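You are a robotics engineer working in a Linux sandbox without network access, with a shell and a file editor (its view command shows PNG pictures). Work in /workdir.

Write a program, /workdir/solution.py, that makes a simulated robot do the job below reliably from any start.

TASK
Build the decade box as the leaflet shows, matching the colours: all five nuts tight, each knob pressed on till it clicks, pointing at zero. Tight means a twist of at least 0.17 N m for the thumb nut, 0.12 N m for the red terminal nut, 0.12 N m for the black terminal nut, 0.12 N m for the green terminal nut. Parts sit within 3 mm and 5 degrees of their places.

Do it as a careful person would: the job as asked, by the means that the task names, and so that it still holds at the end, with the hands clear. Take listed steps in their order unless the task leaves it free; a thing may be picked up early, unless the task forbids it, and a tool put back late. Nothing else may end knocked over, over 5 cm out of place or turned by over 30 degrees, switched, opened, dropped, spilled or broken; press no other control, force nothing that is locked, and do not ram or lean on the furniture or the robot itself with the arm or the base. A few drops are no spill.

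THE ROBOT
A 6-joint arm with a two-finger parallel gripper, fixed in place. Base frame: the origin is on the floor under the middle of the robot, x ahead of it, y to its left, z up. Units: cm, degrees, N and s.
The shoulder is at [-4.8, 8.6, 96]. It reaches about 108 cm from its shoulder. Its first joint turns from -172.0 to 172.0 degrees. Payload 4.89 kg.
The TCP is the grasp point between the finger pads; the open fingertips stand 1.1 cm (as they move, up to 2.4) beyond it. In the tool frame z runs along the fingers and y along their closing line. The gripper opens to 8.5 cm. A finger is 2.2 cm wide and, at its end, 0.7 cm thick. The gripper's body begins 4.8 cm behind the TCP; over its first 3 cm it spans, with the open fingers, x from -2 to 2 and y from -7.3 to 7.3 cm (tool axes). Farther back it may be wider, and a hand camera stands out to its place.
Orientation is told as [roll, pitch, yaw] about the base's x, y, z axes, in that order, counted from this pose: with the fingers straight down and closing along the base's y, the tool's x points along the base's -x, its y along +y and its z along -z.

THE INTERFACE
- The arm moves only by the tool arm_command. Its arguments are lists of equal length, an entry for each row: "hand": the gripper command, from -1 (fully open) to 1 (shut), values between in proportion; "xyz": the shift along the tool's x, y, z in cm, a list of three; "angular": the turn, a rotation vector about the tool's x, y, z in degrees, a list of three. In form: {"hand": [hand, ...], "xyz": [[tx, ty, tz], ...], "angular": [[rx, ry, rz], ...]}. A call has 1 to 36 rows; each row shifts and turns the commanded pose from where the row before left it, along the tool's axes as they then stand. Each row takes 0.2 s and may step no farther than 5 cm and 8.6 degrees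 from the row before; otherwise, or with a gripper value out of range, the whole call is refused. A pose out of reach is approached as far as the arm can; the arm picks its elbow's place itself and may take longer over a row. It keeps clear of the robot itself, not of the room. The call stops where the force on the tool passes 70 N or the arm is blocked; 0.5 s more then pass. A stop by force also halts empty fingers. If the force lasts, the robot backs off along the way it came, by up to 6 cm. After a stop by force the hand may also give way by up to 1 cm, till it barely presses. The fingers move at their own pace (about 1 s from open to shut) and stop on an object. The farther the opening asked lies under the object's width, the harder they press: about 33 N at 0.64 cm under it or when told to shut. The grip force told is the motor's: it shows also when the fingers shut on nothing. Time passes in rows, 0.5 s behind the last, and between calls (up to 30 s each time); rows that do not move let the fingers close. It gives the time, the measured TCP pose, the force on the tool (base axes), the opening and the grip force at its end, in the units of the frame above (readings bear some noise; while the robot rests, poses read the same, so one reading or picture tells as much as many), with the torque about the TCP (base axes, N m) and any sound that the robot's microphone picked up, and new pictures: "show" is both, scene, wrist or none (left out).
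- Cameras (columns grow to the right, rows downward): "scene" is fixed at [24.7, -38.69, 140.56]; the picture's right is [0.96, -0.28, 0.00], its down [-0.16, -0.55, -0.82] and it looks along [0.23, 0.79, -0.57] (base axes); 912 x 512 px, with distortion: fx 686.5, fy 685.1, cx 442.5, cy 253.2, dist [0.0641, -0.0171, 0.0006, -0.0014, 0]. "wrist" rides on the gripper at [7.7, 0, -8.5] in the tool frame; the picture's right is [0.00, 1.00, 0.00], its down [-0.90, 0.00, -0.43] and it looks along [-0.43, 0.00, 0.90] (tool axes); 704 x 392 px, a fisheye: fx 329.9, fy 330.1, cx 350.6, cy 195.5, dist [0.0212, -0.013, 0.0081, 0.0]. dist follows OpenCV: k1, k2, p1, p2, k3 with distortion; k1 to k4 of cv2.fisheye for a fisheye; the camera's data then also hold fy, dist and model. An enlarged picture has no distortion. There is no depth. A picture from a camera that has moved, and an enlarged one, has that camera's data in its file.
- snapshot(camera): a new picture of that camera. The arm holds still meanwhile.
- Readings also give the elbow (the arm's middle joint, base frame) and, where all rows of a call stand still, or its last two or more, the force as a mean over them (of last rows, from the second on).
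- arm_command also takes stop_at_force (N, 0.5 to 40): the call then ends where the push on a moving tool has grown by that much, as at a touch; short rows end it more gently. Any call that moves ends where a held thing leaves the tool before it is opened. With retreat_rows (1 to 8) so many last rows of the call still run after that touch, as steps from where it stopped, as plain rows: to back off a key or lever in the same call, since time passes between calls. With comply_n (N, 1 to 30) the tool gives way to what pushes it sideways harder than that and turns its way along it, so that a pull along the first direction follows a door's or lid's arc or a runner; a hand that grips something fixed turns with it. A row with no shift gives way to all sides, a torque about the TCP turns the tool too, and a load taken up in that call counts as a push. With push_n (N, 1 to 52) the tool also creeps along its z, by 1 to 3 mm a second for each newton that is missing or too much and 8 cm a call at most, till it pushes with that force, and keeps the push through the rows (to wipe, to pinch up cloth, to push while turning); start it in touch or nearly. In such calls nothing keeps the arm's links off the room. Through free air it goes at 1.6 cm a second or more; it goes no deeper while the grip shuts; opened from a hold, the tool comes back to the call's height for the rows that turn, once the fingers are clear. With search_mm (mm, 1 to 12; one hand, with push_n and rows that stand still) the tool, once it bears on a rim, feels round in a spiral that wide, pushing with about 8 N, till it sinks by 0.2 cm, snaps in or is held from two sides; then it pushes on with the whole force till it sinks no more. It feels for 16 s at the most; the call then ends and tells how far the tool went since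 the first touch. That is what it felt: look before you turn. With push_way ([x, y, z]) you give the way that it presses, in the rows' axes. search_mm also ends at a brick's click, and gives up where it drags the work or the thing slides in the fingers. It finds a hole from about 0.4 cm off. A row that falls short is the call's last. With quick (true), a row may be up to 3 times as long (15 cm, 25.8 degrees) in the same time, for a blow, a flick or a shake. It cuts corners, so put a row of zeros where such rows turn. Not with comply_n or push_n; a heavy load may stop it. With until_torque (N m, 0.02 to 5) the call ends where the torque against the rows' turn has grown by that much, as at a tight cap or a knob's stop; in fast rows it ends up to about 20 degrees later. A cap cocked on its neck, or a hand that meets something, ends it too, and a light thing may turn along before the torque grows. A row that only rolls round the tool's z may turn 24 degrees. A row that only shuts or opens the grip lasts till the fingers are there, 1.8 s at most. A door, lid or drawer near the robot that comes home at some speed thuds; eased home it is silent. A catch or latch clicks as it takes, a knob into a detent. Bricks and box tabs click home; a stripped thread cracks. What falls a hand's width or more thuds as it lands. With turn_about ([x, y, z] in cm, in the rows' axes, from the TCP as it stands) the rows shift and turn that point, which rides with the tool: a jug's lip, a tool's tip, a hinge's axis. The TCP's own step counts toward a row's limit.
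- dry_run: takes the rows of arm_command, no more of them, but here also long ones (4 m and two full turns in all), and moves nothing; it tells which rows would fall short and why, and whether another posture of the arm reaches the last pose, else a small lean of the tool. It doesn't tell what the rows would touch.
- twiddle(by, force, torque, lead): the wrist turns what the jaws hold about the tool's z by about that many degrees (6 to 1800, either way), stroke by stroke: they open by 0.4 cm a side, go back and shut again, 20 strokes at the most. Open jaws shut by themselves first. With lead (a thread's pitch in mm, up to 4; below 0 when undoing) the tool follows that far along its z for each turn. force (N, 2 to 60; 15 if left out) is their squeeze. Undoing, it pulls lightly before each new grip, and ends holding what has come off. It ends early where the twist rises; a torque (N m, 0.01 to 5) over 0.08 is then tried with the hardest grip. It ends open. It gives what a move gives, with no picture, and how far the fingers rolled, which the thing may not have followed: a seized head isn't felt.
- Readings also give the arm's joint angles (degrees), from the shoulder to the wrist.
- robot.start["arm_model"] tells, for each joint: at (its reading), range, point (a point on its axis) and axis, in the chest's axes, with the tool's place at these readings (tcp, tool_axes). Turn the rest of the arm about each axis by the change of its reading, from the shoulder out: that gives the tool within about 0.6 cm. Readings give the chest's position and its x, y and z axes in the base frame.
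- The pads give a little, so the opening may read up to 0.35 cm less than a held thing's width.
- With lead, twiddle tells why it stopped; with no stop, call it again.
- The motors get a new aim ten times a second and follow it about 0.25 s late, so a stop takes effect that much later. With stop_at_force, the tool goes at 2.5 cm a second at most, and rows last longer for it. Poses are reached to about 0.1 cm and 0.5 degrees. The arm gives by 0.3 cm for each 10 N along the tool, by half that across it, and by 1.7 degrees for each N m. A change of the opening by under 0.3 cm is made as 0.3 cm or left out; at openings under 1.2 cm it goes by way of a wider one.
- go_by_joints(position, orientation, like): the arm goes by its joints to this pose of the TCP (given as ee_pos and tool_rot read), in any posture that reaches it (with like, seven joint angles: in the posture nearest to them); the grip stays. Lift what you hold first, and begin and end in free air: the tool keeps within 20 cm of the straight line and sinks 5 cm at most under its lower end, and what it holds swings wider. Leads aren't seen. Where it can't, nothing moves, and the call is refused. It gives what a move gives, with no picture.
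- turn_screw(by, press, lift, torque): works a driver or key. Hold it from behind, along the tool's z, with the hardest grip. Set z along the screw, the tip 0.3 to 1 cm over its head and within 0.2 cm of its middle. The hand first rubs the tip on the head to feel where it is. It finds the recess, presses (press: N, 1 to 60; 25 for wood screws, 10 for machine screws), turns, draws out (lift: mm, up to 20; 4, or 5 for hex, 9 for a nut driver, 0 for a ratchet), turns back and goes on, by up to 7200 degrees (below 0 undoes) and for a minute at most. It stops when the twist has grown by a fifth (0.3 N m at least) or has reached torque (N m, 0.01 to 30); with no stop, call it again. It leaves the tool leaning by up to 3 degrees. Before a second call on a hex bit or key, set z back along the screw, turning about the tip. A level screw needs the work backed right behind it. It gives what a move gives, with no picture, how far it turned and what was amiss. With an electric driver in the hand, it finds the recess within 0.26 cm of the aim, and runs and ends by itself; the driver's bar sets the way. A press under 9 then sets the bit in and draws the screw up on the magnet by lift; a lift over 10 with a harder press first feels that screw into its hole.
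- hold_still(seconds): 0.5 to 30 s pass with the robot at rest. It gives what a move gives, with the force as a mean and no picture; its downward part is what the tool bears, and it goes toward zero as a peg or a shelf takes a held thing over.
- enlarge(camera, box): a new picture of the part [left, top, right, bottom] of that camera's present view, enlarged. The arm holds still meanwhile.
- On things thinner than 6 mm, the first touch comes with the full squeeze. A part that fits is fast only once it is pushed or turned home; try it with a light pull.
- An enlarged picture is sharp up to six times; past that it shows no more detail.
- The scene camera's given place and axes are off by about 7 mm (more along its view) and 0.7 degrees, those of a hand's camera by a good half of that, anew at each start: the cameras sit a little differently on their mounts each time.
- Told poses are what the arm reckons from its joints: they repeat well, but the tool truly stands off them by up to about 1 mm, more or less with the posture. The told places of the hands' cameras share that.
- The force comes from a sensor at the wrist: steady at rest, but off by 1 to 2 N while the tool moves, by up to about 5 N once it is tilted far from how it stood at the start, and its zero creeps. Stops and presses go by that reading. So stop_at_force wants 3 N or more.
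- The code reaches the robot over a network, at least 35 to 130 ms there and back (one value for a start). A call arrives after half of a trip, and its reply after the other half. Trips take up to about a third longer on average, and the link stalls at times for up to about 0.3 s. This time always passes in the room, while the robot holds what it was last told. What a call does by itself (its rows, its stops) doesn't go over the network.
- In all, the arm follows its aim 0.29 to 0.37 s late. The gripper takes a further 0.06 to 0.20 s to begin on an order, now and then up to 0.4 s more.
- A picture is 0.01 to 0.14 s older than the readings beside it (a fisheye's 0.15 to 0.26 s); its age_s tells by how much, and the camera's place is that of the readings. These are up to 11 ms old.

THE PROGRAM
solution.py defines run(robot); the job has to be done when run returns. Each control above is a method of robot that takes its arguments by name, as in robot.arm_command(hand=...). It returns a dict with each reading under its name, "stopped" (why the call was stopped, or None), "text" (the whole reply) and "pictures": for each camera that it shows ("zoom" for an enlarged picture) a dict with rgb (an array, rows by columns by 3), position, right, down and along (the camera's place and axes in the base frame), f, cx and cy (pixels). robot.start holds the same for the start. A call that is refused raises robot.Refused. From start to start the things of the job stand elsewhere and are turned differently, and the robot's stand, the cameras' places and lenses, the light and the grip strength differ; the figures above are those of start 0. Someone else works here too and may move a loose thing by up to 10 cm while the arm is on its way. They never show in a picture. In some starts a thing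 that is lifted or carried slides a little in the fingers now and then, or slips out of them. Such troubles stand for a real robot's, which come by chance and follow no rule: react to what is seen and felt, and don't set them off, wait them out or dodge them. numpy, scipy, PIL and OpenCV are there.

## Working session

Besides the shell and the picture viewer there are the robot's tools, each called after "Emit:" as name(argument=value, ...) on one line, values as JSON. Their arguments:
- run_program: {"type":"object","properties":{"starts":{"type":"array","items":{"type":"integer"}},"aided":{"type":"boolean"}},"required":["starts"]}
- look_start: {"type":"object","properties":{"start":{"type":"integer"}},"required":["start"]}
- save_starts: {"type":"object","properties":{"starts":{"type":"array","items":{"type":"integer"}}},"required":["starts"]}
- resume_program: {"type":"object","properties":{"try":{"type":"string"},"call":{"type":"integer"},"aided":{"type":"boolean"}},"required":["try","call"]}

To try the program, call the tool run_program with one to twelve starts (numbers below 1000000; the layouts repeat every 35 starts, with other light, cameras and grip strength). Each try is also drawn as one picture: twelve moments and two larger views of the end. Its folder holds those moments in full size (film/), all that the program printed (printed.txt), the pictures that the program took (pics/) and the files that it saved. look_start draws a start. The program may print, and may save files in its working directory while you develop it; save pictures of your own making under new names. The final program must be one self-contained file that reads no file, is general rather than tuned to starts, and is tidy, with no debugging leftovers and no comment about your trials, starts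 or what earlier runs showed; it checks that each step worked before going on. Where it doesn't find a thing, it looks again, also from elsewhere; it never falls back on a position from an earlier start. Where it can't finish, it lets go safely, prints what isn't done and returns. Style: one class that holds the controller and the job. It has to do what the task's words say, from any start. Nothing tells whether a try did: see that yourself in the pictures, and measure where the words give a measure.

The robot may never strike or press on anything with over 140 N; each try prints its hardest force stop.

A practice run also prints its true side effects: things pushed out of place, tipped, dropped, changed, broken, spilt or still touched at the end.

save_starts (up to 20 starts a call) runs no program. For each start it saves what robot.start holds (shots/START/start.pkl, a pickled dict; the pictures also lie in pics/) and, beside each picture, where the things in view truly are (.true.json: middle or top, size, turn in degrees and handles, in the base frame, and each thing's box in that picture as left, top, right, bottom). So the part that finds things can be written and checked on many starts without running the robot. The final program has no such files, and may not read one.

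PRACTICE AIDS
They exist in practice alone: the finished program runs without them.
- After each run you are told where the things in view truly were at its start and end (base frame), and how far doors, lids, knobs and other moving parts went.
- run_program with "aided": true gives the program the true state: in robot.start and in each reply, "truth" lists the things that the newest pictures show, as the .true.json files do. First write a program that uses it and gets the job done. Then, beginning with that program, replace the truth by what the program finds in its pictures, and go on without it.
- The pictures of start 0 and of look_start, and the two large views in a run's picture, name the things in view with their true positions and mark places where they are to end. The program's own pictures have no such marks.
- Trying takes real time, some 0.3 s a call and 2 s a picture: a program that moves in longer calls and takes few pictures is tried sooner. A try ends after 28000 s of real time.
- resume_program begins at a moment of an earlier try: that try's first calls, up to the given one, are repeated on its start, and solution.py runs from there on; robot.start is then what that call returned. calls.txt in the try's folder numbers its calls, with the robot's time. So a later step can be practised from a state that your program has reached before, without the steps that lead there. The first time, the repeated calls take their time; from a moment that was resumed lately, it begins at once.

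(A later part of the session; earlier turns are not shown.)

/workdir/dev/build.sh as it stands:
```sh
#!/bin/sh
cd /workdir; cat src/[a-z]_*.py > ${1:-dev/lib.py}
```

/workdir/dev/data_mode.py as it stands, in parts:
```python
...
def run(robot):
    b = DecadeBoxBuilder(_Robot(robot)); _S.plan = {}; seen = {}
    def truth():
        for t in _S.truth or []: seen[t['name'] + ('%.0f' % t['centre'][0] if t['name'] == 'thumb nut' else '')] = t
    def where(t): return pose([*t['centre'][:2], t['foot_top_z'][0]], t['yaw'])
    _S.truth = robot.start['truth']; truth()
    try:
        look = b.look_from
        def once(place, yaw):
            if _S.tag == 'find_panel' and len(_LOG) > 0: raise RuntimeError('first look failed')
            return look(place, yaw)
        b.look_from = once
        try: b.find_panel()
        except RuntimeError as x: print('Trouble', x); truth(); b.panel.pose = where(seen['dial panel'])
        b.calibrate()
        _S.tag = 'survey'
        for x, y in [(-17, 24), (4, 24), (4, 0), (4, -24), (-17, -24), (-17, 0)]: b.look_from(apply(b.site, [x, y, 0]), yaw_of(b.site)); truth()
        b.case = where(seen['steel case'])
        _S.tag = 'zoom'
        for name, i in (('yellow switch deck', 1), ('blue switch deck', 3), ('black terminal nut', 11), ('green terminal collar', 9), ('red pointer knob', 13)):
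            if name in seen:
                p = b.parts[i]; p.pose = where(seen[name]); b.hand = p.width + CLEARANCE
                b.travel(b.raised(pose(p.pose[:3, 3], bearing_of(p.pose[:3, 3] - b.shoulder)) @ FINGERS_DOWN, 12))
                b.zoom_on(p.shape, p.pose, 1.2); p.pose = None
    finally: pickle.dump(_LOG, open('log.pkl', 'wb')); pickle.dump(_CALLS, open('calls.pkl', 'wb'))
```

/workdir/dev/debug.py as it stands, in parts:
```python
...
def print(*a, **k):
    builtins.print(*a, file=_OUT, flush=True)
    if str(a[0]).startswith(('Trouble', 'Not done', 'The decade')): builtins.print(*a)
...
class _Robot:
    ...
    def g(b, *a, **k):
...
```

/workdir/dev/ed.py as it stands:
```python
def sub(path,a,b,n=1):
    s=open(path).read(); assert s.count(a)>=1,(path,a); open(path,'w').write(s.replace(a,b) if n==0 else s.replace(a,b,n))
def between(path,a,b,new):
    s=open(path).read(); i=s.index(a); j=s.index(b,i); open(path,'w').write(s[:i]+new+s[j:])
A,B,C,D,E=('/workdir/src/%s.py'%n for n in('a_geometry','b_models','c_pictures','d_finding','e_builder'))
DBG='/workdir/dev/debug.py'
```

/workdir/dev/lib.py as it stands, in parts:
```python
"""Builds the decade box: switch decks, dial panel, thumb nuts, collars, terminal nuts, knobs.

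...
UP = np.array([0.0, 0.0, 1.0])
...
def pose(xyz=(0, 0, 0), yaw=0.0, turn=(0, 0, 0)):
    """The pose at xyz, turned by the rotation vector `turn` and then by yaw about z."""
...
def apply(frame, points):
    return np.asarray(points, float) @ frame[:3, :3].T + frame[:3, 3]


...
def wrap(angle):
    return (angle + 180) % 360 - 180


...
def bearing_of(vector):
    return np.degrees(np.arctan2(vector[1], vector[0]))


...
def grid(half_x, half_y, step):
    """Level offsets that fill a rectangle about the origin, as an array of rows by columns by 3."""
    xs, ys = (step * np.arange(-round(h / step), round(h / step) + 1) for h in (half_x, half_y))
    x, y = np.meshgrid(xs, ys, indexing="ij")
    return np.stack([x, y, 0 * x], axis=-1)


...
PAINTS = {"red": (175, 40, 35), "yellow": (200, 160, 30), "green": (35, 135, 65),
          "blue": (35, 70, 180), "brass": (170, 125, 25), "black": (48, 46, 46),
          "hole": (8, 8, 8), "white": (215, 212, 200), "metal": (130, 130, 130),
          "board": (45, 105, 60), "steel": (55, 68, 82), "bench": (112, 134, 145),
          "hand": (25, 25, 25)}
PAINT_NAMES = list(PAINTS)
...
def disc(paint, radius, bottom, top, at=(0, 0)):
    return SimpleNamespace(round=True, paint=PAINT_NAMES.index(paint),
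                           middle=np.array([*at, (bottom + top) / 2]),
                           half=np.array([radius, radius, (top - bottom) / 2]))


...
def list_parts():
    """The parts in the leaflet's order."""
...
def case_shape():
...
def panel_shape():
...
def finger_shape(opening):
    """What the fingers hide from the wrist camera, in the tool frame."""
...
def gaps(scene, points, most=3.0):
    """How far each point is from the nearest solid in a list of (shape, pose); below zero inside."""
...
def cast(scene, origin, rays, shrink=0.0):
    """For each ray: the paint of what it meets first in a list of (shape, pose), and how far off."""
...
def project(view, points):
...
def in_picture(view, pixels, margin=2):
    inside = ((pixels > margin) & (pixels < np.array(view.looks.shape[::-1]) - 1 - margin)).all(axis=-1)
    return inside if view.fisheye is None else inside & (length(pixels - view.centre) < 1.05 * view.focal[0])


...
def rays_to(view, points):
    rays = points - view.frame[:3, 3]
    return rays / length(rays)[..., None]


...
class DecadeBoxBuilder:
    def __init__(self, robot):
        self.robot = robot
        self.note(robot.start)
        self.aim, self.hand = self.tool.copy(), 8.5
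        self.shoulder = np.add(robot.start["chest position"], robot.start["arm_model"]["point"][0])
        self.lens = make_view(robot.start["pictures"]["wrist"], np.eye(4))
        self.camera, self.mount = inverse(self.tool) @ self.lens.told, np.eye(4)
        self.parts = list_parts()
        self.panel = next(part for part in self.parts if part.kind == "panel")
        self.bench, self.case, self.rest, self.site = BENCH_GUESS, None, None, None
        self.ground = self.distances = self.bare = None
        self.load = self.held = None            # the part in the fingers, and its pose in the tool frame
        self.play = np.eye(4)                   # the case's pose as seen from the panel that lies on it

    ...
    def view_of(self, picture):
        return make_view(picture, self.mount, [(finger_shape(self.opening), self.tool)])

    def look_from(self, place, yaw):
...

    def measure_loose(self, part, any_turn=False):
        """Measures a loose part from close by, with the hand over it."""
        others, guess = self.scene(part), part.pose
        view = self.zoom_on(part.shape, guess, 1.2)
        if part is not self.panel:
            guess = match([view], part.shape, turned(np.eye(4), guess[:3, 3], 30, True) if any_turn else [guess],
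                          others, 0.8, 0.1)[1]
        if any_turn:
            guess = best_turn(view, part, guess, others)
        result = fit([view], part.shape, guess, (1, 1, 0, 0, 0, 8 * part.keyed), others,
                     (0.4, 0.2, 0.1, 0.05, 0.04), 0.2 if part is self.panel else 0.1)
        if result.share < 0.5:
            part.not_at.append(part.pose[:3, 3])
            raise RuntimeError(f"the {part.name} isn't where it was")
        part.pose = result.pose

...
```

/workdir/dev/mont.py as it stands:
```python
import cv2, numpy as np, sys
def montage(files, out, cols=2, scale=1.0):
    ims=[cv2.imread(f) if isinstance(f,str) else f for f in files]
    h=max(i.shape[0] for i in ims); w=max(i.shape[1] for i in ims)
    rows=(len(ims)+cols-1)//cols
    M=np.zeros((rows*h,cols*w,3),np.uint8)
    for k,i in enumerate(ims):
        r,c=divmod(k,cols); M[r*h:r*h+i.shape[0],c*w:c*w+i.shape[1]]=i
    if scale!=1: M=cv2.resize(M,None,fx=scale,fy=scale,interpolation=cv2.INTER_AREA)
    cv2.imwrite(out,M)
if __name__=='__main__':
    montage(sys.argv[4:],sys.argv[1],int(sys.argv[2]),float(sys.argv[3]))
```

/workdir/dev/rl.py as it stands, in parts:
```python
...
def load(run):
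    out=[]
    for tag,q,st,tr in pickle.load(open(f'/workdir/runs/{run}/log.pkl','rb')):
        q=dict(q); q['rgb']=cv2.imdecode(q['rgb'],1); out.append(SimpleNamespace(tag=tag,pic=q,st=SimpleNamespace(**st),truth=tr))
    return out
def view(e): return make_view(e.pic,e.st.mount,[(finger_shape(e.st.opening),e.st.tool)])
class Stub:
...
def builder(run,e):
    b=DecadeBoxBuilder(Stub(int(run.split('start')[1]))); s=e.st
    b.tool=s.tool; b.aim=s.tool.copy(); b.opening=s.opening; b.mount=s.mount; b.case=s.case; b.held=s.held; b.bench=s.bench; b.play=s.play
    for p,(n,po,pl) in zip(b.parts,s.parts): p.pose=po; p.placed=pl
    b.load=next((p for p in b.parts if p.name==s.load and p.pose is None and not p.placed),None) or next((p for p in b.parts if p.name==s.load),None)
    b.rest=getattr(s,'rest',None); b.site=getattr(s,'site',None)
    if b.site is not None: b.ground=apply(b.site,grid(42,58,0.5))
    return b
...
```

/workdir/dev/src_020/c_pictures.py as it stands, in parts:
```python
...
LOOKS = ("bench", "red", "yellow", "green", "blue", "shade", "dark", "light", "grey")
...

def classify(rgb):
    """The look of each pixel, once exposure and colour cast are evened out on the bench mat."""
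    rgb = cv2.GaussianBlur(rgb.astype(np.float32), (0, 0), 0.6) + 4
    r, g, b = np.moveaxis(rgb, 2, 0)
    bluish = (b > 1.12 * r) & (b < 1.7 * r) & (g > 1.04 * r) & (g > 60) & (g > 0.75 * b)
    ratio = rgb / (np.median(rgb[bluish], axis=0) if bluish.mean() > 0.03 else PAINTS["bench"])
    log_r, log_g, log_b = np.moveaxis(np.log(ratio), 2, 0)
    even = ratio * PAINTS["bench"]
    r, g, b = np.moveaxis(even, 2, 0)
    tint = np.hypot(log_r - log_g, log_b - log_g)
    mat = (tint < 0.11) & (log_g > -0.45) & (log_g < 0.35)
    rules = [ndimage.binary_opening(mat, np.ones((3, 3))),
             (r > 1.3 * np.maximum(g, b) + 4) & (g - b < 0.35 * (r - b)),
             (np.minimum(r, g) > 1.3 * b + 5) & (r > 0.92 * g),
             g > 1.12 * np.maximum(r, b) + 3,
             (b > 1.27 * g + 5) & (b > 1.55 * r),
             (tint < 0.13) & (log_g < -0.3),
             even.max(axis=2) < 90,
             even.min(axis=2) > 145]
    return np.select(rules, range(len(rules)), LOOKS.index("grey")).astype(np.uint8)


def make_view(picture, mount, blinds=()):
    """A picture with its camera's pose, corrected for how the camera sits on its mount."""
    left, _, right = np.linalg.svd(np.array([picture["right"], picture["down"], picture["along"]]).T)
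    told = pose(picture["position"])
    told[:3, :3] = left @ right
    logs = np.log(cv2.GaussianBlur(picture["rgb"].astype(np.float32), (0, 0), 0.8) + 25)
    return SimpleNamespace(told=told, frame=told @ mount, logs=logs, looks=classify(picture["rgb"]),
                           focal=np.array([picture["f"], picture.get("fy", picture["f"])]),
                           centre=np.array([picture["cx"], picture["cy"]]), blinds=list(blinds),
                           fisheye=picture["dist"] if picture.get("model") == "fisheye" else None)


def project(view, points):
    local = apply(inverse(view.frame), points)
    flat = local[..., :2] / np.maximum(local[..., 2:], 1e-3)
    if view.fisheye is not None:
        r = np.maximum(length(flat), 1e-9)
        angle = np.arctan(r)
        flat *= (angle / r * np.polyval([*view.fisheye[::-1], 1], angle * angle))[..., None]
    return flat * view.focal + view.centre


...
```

View /tmp/v.png

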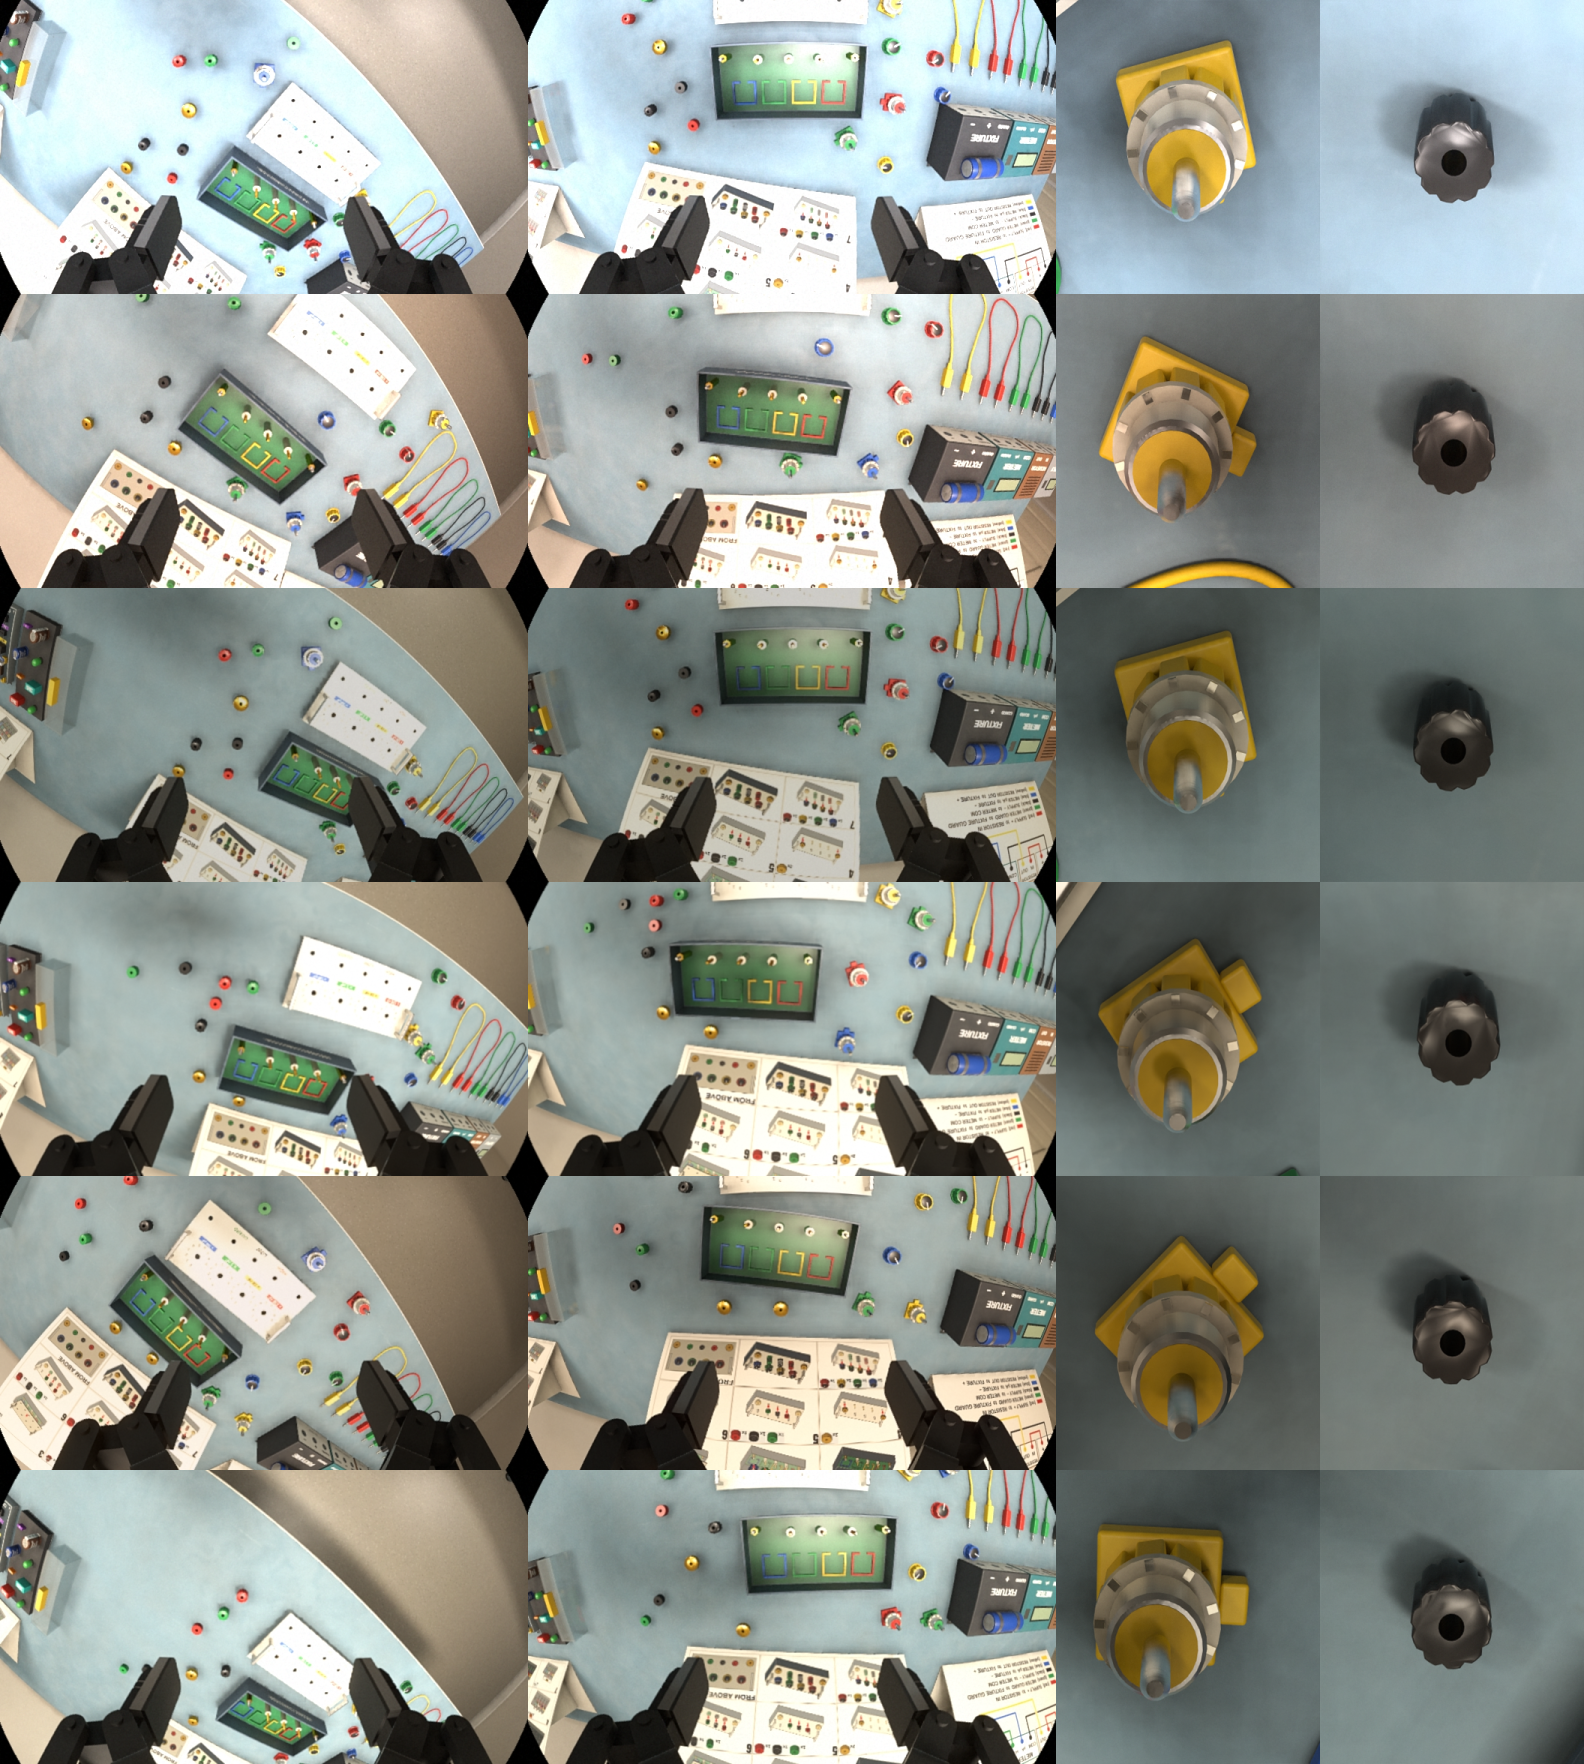

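```bash
cd /workdir/dev; cat > look_data.py <<'E'
# labelled pixels (mat, panel) for whole pictures and loose-part zooms -> /tmp/looks.pkl
from rl import *
import glob
out=[]
for run in sorted(r.split('/')[-1] for a in ('018_*','020_*','024_*') for r in glob.glob('/workdir/runs/'+a)):
    L=load(run); tags=[e.tag for e in L]
    if 'survey' not in tags: continue
    i0=tags.index('survey'); truth={}
    for e in L[:i0+6]:
        for t in e.truth or []: truth[t['name'],round(t['centre'][0]),round(t['centre'][1])]=t
    T=list(truth.values()); P=next(t for t in T if t['name']=='dial panel'); C=next(t for t in T if t['name']=='steel case')
    w=lambda t: pose([*t['centre'][:2],t['foot_top_z'][0]],t['yaw'])
    b=builder(run,L[i0]); outward=C['yaw']+90; outward=round((P['yaw']+90)/45)*45
    outward+=180*(abs(wrap(outward-bearing_of(np.array(P['centre'])-b.shoulder)))>90)
    site=pose([*P['centre'][:2],74],outward); g=grid(40,45,.7).reshape(-1,3); g=g[(g[:,0]>-9)&(g[:,0]<24)&(g[:,1]<18)&(g[:,1]>-36)]
    pts=apply(site,g); sc=[(case_shape(),w(C)),(panel_shape(),w(P))]+[([disc('red',2.2,0,t['foot_top_z'][1]-74+.3)],w(t)) for t in T if t['size'][0]<6]
    pts=pts[gaps(sc,pts+.5*UP)>1]; pp=apply(w(P),grid(8.5,4.8,.35).reshape(-1,3)+[0,0,.2]); n=0
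    for i,e in enumerate(L):
        whole=e.pic.get('model')=='fisheye'
        if whole and i>=i0+6: continue
        if not whole and (e.tag not in('zoom','measure_loose') or n>=5): continue
        n+=not whole
        v=view(e); eye=v.frame[:3,3]; lab=[]
        for q,white in ((pts if whole else apply(site,grid(40,45,.25).reshape(-1,3)),0),(pp,1)):
            px=project(v,q); ok=in_picture(v,px); q,px=q[ok],px[ok]
            if len(q):
                paint,d=cast(sc+v.blinds,eye,rays_to(v,q)); px=px[paint==PAINT_NAMES.index('white' if white else 'bench')]
            lab.append(px.astype(int))
        out.append((run,i,e.tag,whole,e.pic['rgb'],*lab))
pickle.dump(out,open('/tmp/looks.pkl','wb')); print(len(out))
E
OMP_NUM_THREADS=1 python3 look_data.py; rm -f /tmp/m1.pkl /tmp/m2.pkl
```

```text
485
```

```bash
cd /workdir/dev; cat > _e.py <<'E'
from ed import *
between(C,'def classify(rgb):','def project(','''def mat_colour(rgb, usual=None):
    """The colour of the bench mat: the bluest broad surface that isn't dark, or the usual if none is like it."""
    pixels = rgb[::4, ::4].reshape(-1, 3) + 4.0
    red, green, blue = np.log(pixels).T
    cast_of = blue - red
    alike = (abs(green - red - 0.7 * cast_of) < 0.07) & (cast_of < 0.5) & (pixels[:, 0] < 250) & (pixels[:, 1] > 55)
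    if usual is not None:
        alike &= (cast_of > np.log(usual[2] / usual[0]) - 0.2) & (pixels[:, 0] < 1.35 * usual[0])
    if alike.mean() < 0.05:
        return np.array(PAINTS["bench"], float) if usual is None else usual
    alike &= green > np.percentile(green[alike], 50) - 0.4
    alike &= abs(cast_of - np.percentile(cast_of[alike], 70)) < 0.1
    unclipped = alike & (pixels[:, 2] <= max(250, np.percentile(pixels[alike, 2], 20)))
    return np.median(pixels[alike, 0]) * np.median(pixels[unclipped] / pixels[unclipped, :1], axis=0)


def classify(rgb, mat):
    """The look of each pixel, once exposure and colour cast are evened out on the bench mat."""
    rgb = cv2.GaussianBlur(rgb.astype(np.float32), (0, 0), 0.6) + 4
    ratio, clipped = rgb / mat, rgb > 252
    ratio = np.where(clipped & clipped[..., 2:], np.maximum(ratio, ratio[..., :1]), ratio)
    log_r, log_g, log_b = np.moveaxis(np.log(ratio), 2, 0)
    even = ratio * PAINTS["bench"]
    r, g, b = np.moveaxis(even, 2, 0)
    tint = np.hypot(log_r - log_g, log_b - log_g)
    plain = (tint < 0.11 - 0.1 * np.maximum(log_r, 0)) & (log_g > -0.45) & (log_g < 0.35) & ~clipped[..., 0]
    rules = [ndimage.binary_opening(plain, np.ones((3, 3))),
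             (r > 1.3 * np.maximum(g, b) + 4) & (g - b < 0.35 * (r - b)),
             (np.minimum(r, g) > 1.3 * b + 5) & (r > 0.92 * g),
             g > 1.12 * np.maximum(r, b) + 3,
             (b > 1.27 * g + 5) & (b > 1.55 * r),
             (tint < 0.13) & (log_g < -0.3),
             even.max(axis=2) < 90,
             (even.min(axis=2) > 138) | (rgb.min(axis=2) > 235)]
    return np.select(rules, range(len(rules)), LOOKS.index("grey")).astype(np.uint8)


def make_view(picture, mount, blinds=(), usual_mat=None):
    """A picture with its camera's pose, corrected for how the camera sits on its mount."""
    left, _, right = np.linalg.svd(np.array([picture["right"], picture["down"], picture["along"]]).T)
    told = pose(picture["position"])
    told[:3, :3] = left @ right
    logs = np.log(cv2.GaussianBlur(picture["rgb"].astype(np.float32), (0, 0), 0.8) + 25)
    mat = mat_colour(picture["rgb"], usual_mat)
    return SimpleNamespace(told=told, frame=told @ mount, logs=logs, mat=mat, looks=classify(picture["rgb"], mat),
                           focal=np.array([picture["f"], picture.get("fy", picture["f"])]),
                           centre=np.array([picture["cx"], picture["cy"]]), blinds=list(blinds),
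                           fisheye=picture["dist"] if picture.get("model") == "fisheye" else None)


''')
E
python3 _e.py; ./build.sh; cat > t7.py <<'E'
# classifier against labelled pixels
from rl import *
import importlib.util, itertools
exec(open('src_020/c_pictures.py').read().split('def make_view')[0].replace('def classify','def old_classify'))
D=pickle.load(open('/tmp/looks.pkl','rb'))
for run,g in itertools.groupby(D,key=lambda d:d[0]):
    g=list(g); usual=np.median([mat_colour(d[4]) for d in g if d[3]],axis=0); row=[]
    for f in (lambda d:old_classify(d[4]),lambda d:classify(d[4],mat_colour(d[4],None if d[3] else usual))):
        W,Z,P,Q=[],[],[],[]
        for d in g:
            l=f(d); m=l[d[5][:,1],d[5][:,0]]; p=l[d[6][:,1],d[6][:,0]]
            if len(m)>50: (W if d[3] else Z).append((m==0).mean() if d[3] else ((m==0)|(m==5)).mean())
            if len(p)>200 and d[3]: P.append((p==7).mean()); Q.append((p==0).mean())
        row.append('mat %.2f/%.2f zoom %.2f/%.2f panel %.2f/%.2f asmat %.2f'%(np.mean(W),min(W),np.mean(Z or [1]),min(Z or [1]),np.mean(P),min(P),max(Q)))
    print(run.ljust(13),usual.round(),' || '.join(row))
E
OMP_NUM_THREADS=1 python3 t7.py
```

```text
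018_start0    [142. 164. 175.] mat 0.99/0.97 zoom 0.86/0.76 panel 0.98/0.97 asmat 0.01 || mat 0.99/0.97 zoom 0.86/0.76 panel 0.99/0.97 asmat 0.00
018_start1    [145. 169. 180.] mat 0.99/0.99 zoom 0.99/0.98 panel 0.98/0.96 asmat 0.00 || mat 0.99/0.99 zoom 1.00/1.00 panel 0.98/0.97 asmat 0.00
018_start10   [156. 179. 186.] mat 0.99/0.98 zoom 0.73/0.67 panel 0.96/0.85 asmat 0.00 || mat 0.99/0.98 zoom 0.73/0.67 panel 0.97/0.90 asmat 0.00
018_start15   [143. 164. 174.] mat 0.97/0.93 zoom 0.95/0.79 panel 0.99/0.95 asmat 0.00 || mat 0.97/0.93 zoom 0.95/0.79 panel 0.99/0.96 asmat 0.00
018_start16   [142. 172. 192.] mat 0.99/0.98 zoom 0.91/0.85 panel 0.97/0.82 asmat 0.00 || mat 0.99/0.96 zoom 0.91/0.85 panel 0.97/0.86 asmat 0.00
018_start19   [126. 147. 154.] mat 0.99/0.98 zoom 0.88/0.76 panel 0.98/0.94 asmat 0.00 || mat 0.99/0.97 zoom 0.88/0.76 panel 0.99/0.97 asmat 0.00
018_start2    [130. 151. 161.] mat 0.99/0.97 zoom 1.00/1.00 panel 0.98/0.90 asmat 0.00 || mat 0.99/0.97 zoom 1.00/1.00 panel 0.98/0.93 asmat 0.00
018_start3    [124. 146. 154.] mat 0.98/0.92 zoom 0.90/0.74 panel 0.98/0.89 asmat 0.00 || mat 0.98/0.91 zoom 0.90/0.73 panel 0.98/0.93 asmat 0.00
018_start4    [112. 133. 148.] mat 0.99/0.95 zoom 0.89/0.77 panel 0.98/0.95 asmat 0.00 || mat 0.98/0.94 zoom 0.89/0.77 panel 0.98/0.97 asmat 0.00
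018_start5    [144. 162. 168.] mat 0.98/0.94 zoom 0.88/0.77 panel 0.97/0.91 asmat 0.00 || mat 0.98/0.93 zoom 0.88/0.77 panel 0.97/0.93 asmat 0.00
018_start6    [158. 189. 202.] mat 0.98/0.97 zoom 1.00/1.00 panel 0.99/0.96 asmat 0.00 || mat 0.98/0.96 zoom 1.00/1.00 panel 0.99/0.97 asmat 0.00
018_start7    [163. 181. 181.] mat 0.99/0.97 zoom 1.00/0.99 panel 0.98/0.95 asmat 0.00 || mat 0.99/0.97 zoom 1.00/0.99 panel 0.99/0.96 asmat 0.00
020_start0    [136. 156. 166.] mat 0.99/0.97 zoom 0.99/0.93 panel 0.98/0.96 asmat 0.00 || mat 0.99/0.97 zoom 0.99/0.94 panel 0.99/0.97 asmat 0.00
020_start10   [148. 170. 177.] mat 0.99/0.97 zoom 0.73/0.65 panel 0.96/0.86 asmat 0.01 || mat 0.99/0.97 zoom 0.73/0.65 panel 0.97/0.91 asmat 0.00
020_start11   [152. 165. 167.] mat 0.23/0.00 zoom 0.21/0.02 panel 0.98/0.96 asmat 0.00 || mat 0.99/0.98 zoom 0.86/0.60 panel 0.98/0.96 asmat 0.00
020_start12   [165. 191. 196.] mat 0.96/0.94 zoom 0.89/0.75 panel 0.97/0.93 asmat 0.01 || mat 0.96/0.93 zoom 0.89/0.75 panel 0.98/0.94 asmat 0.00
020_start13   [164. 190. 203.] mat 0.97/0.94 zoom 0.87/0.59 panel 0.97/0.94 asmat 0.00 || mat 0.97/0.93 zoom 0.87/0.60 panel 0.97/0.95 asmat 0.00
020_start14   [123. 136. 138.] mat 0.97/0.89 zoom 0.85/0.75 panel 0.98/0.96 asmat 0.00 || mat 0.97/0.89 zoom 0.82/0.61 panel 0.98/0.96 asmat 0.00
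020_start16   [140. 169. 190.] mat 0.99/0.97 zoom 0.60/0.14 panel 0.97/0.81 asmat 0.00 || mat 0.99/0.95 zoom 0.59/0.13 panel 0.98/0.86 asmat 0.00
020_start17   [130. 152. 156.] mat 0.97/0.93 zoom 0.86/0.45 panel 0.98/0.95 asmat 0.00 || mat 0.96/0.93 zoom 0.87/0.49 panel 0.98/0.95 asmat 0.00
020_start2    [138. 160. 171.] mat 0.99/0.96 zoom 1.00/0.99 panel 0.98/0.91 asmat 0.00 || mat 0.98/0.95 zoom 1.00/0.99 panel 0.98/0.93 asmat 0.00
020_start4    [117. 139. 155.] mat 0.99/0.97 zoom 0.88/0.78 panel 0.97/0.90 asmat 0.04 || mat 0.99/0.95 zoom 0.89/0.78 panel 0.97/0.90 asmat 0.04
020_start8    [132. 151. 167.] mat 0.98/0.96 zoom 0.87/0.72 panel 0.97/0.89 asmat 0.04 || mat 0.98/0.95 zoom 0.89/0.74 panel 0.97/0.90 asmat 0.04
020_start9    [164. 184. 198.] mat 0.98/0.93 zoom 0.98/0.94 panel 0.97/0.92 asmat 0.01 || mat 0.98/0.92 zoom 0.98/0.94 panel 0.98/0.95 asmat 0.01
024_start106  [152. 190. 221.] mat 0.99/0.98 zoom 0.99/0.97 panel 0.97/0.94 asmat 0.02 || mat 0.99/0.98 zoom 0.99/0.97 panel 0.98/0.95 asmat 0.01
024_start113  [136. 151. 148.] mat 0.13/0.00 zoom 0.62/0.04 panel 0.98/0.92 asmat 0.00 || mat 0.98/0.95 zoom 0.98/0.92 panel 0.98/0.95 asmat 0.00
024_start117  [192. 199. 199.] mat 0.00/0.00 zoom 0.00/0.00 panel 0.99/0.98 asmat 0.00 || mat 0.97/0.94 zoom 0.99/0.96 panel 0.98/0.95 asmat 0.00
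024_start121  [134. 166. 184.] mat 1.00/0.98 zoom 1.00/0.99 panel 0.98/0.91 asmat 0.00 || mat 0.99/0.98 zoom 1.00/0.99 panel 0.98/0.92 asmat 0.00
024_start123  [156. 171. 174.] mat 0.98/0.94 zoom 1.00/1.00 panel 0.87/0.17 asmat 0.76 || mat 0.98/0.93 zoom 0.98/0.93 panel 0.96/0.89 asmat 0.07
024_start39   [162. 179. 177.] mat 0.16/0.00 zoom 0.59/0.00 panel 0.99/0.97 asmat 0.00 || mat 0.98/0.93 zoom 0.98/0.97 panel 0.98/0.93 asmat 0.00
024_start41   [120. 136. 137.] mat 0.97/0.95 zoom 0.99/0.97 panel 0.96/0.83 asmat 0.00 || mat 0.97/0.95 zoom 0.99/0.97 panel 0.96/0.84 asmat 0.00
024_start43   [218. 245. 264.] mat 0.74/0.00 zoom 0.98/0.92 panel 0.25/0.00 asmat 0.00 || mat 0.81/0.00 zoom 0.98/0.92 panel 0.98/0.96 asmat 0.01
024_start72   [178. 195. 209.] mat 0.99/0.95 zoom 0.98/0.92 panel 0.98/0.95 asmat 0.03 || mat 0.99/0.94 zoom 0.98/0.91 panel 0.99/0.98 asmat 0.00
024_start77   [167. 181. 177.] mat 0.00/0.00 zoom 0.00/0.00 panel 0.89/0.02 asmat 0.00 || mat 0.99/0.94 zoom 0.97/0.89 panel 0.99/0.95 asmat 0.00
024_start83   [150. 176. 192.] mat 0.98/0.94 zoom 0.98/0.92 panel 0.98/0.96 asmat 0.00 || mat 0.97/0.93 zoom 0.98/0.92 panel 0.99/0.97 asmat 0.00
024_start84   [149. 159. 154.] mat 0.00/0.00 zoom 0.00/0.00 panel 0.98/0.96 asmat 0.00 || mat 0.96/0.87 zoom 0.98/0.90 panel 0.97/0.94 asmat 0.02
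```

```bash
cd /workdir/dev; cat >> rl.py <<'E'
LOOKCOL=np.array([(160,120,90),(0,0,255),(0,220,255),(0,200,0),(255,60,0),(90,60,50),(0,0,0),(255,255,255),(200,0,200)],np.uint8)
E
cat > _a.py <<'E'
from rl import *
D=pickle.load(open('/tmp/looks.pkl','rb')); ims=[]
for d in D:
    if d[3] and (d[0]=='024_start43' or (d[0] in('024_start117','024_start84') and d[1] in(0,8,9))):
        m=mat_colour(d[4]); print(d[0],d[1],m.round()); ims+= [d[4][...,::-1],LOOKCOL[classify(d[4],m)]]
montage(ims,'/tmp/v.png',4,0.6)
E
python3 _a.py
```

```text
024_start117 0 [194. 201. 200.]
024_start117 8 [175. 181. 181.]
024_start117 9 [190. 197. 196.]
024_start43 0 [225. 253. 273.]
024_start43 1 [175. 162. 148.]
024_start43 2 [224. 252. 272.]
024_start43 7 [203. 230. 249.]
024_start43 8 [211. 237. 256.]
024_start43 9 [204. 230. 248.]
024_start43 10 [218. 245. 264.]
024_start43 11 [230. 258. 277.]
024_start43 12 [221. 249. 270.]
024_start84 0 [168. 179. 173.]
024_start84 8 [140. 149. 144.]
024_start84 9 [144. 154. 149.]
```

View /tmp/v.png

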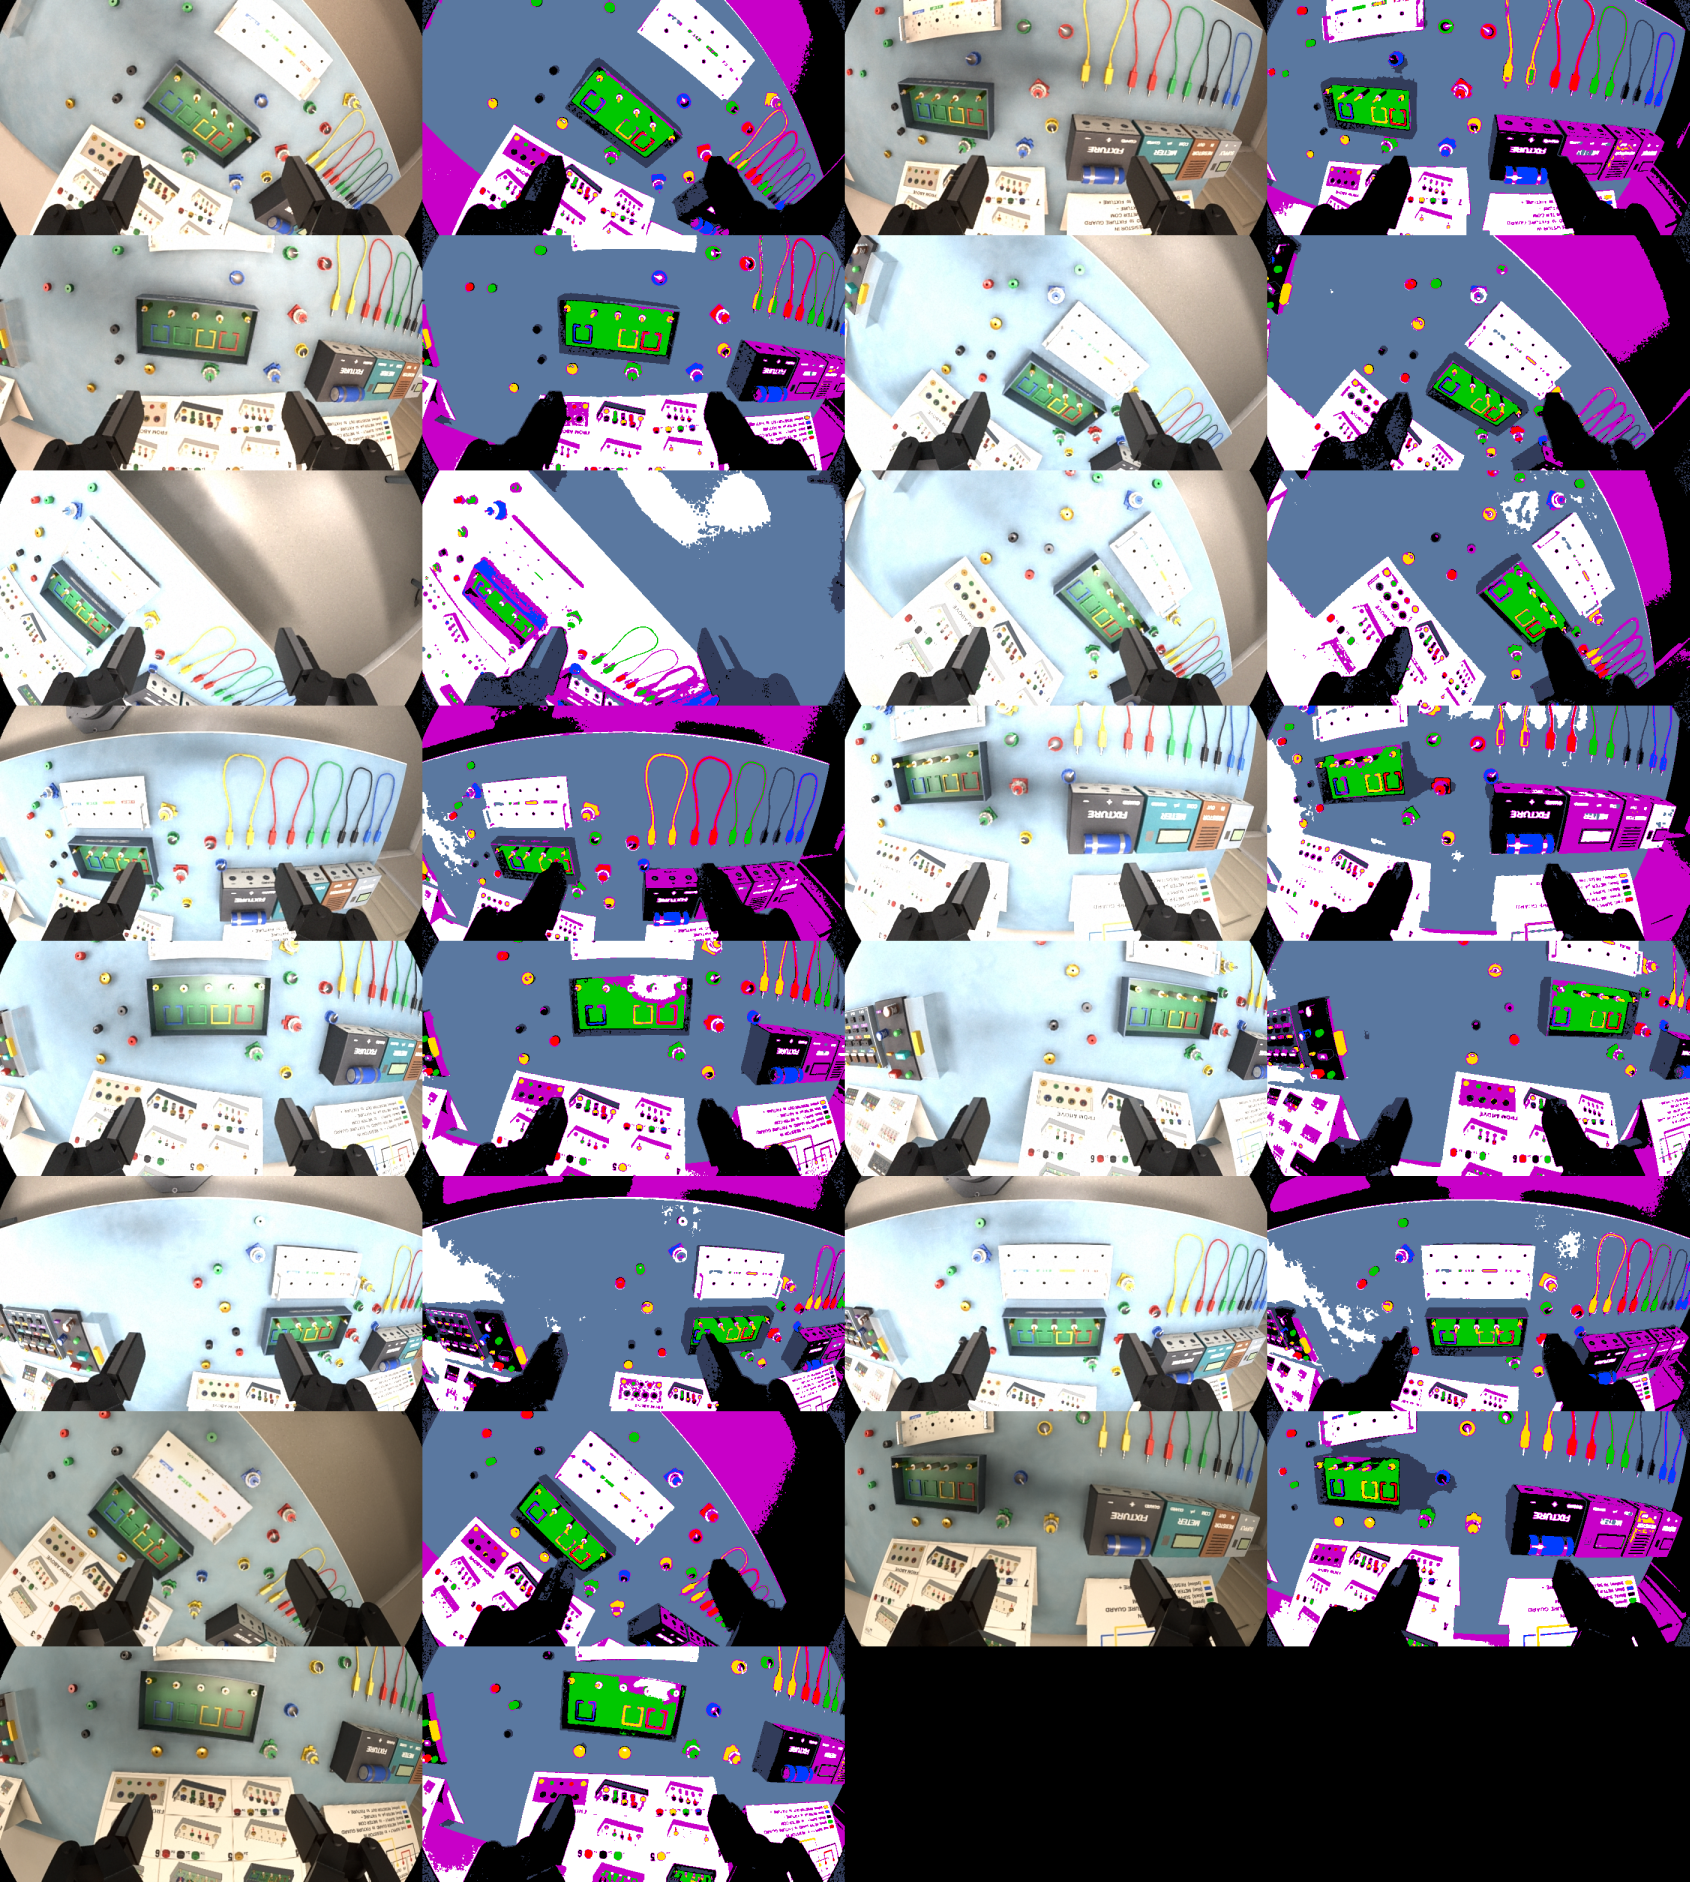

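```bash
cd /workdir/dev; cat > _e.py <<'E'
from ed import *
sub(C,'''        alike &= (cast_of > np.log(usual[2] / usual[0]) - 0.2) & (pixels[:, 0] < 1.35 * usual[0])''','''        alike &= cast_of > np.log(usual[2] / usual[0]) - 0.2''')
sub(C,'''    r, g, b = np.moveaxis(even, 2, 0)
''','''    r, g, b = np.moveaxis(even, 2, 0)
    r = np.where(clipped[..., 0], np.maximum(r, g), r)
''')
sub(E,'''        return make_view(picture, self.mount, [(finger_shape(self.opening), self.tool)])
''','''        usual = np.median(self.mats, axis=0) if self.mats else None
        view = make_view(picture, self.mount, [(finger_shape(self.opening), self.tool)], usual)
        if view.fisheye is not None:
            self.mats.append(view.mat)
        return view
''')
sub(E,'''        self.parts = list_parts()
''','''        self.mats = []                          # the bench mat's colour in the whole pictures so far
        self.parts = list_parts()
''')
sub('/workdir/dev/rl.py','''    return out
def view(e): return make_view(e.pic,e.st.mount,[(finger_shape(e.st.opening),e.st.tool)])''','''    mats=[]
    for e in out:
        e.usual=np.median(mats,axis=0) if mats else None
        if e.pic.get('model')=='fisheye': mats.append(mat_colour(e.pic['rgb'],e.usual))
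    return out
def view(e): return make_view(e.pic,e.st.mount,[(finger_shape(e.st.opening),e.st.tool)],e.usual)''')
E
python3 _e.py; ./build.sh; cat > _a.py <<'E'
from rl import *
ims=[]
for run in ('020_start11','020_start17','020_start10'):
    L=load(run); e=L[-1]
    T=[t for x in L[-8:] for t in x.truth or [] if t['tilt']>5 and 'deck' in t['name']]; t=T[-1]; print(run,t)
    got=0
    for x in L[::-1]:
        if x.tag not in('survey','inspect'): continue
        v=view(x); p=project(v,np.array(t['centre']))
        if x.tag=='survey' and in_picture(v,p,45) and got<4:
            c=p.astype(int); ims.append(cv2.resize(x.pic['rgb'][c[1]-45:c[1]+45,c[0]-45:c[0]+45,::-1],(360,360),interpolation=cv2.INTER_CUBIC)); got+=1
montage(ims,'/tmp/v.png',4,1)
E
python3 _a.py; grep -n "Trouble" ../runs/020_start11/debug.txt ../runs/020_start17/debug.txt | cut -c1-150 | head -20
```

```text
020_start11 {'name': 'yellow switch deck', 'centre': [59.5, 67.5, 76.9], 'size': [3.0, 3.7, 5.3], 'yaw': -15.0, 'tilt': 59, 'foot_top_z': [73.9, 79.8]}
020_start17 {'name': 'blue switch deck', 'centre': [44.6, 34.1, 77.0], 'size': [3.0, 3.7, 5.3], 'yaw': -166.0, 'tilt': 50, 'foot_top_z': [73.9, 80.1]}
020_start10 {'name': 'red switch deck', 'centre': [86.1, 29.5, 75.4], 'size': [3.0, 3.7, 5.3], 'yaw': 112.0, 'tilt': 92, 'foot_top_z': [73.9, 77.0]}
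../runs/020_start11/debug.txt:1:Trouble: the dial panel wasn't found.
../runs/020_start11/debug.txt:78:Trouble: the yellow deck isn't where it was.
../runs/020_start11/debug.txt:119:Trouble INJECTED drop of yellow deck row 6 of 17 [59.843 62.399 86.97 ]
../runs/020_start11/debug.txt:120:Trouble: the yellow deck slipped out of the fingers.
../runs/020_start11/debug.txt:132:Trouble: the yellow deck wasn't found.
../runs/020_start11/debug.txt:144:Trouble: the yellow deck wasn't found.
../runs/020_start11/debug.txt:156:Trouble: the yellow deck wasn't found.
../runs/020_start11/debug.txt:168:Trouble: the yellow deck wasn't found.
../runs/020_start11/debug.txt:180:Trouble: the yellow deck wasn't found.
../runs/020_start11/debug.txt:188:Trouble: the yellow deck isn't where it seemed to be.
../runs/020_start11/debug.txt:200:Trouble: the yellow deck wasn't found.
../runs/020_start17/debug.txt:208:Trouble INJECTED drop of blue deck row 8 of 24 [50.437 35.207 86.97 ]
../runs/020_start17/debug.txt:209:Trouble: the blue deck slipped out of the fingers.
../runs/020_start17/debug.txt:221:Trouble: the blue deck wasn't found.
../runs/020_start17/debug.txt:233:Trouble: the blue deck wasn't found.
../runs/020_start17/debug.txt:245:Trouble: the blue deck wasn't found.
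../runs/020_start17/debug.txt:253:Trouble: the blue deck isn't where it seemed to be.
../runs/020_start17/debug.txt:265:Trouble: the blue deck wasn't found.
../runs/020_start17/debug.txt:273:Trouble: the blue deck isn't where it seemed to be.
../runs/020_start17/debug.txt:285:Trouble: the blue deck wasn't found.
```

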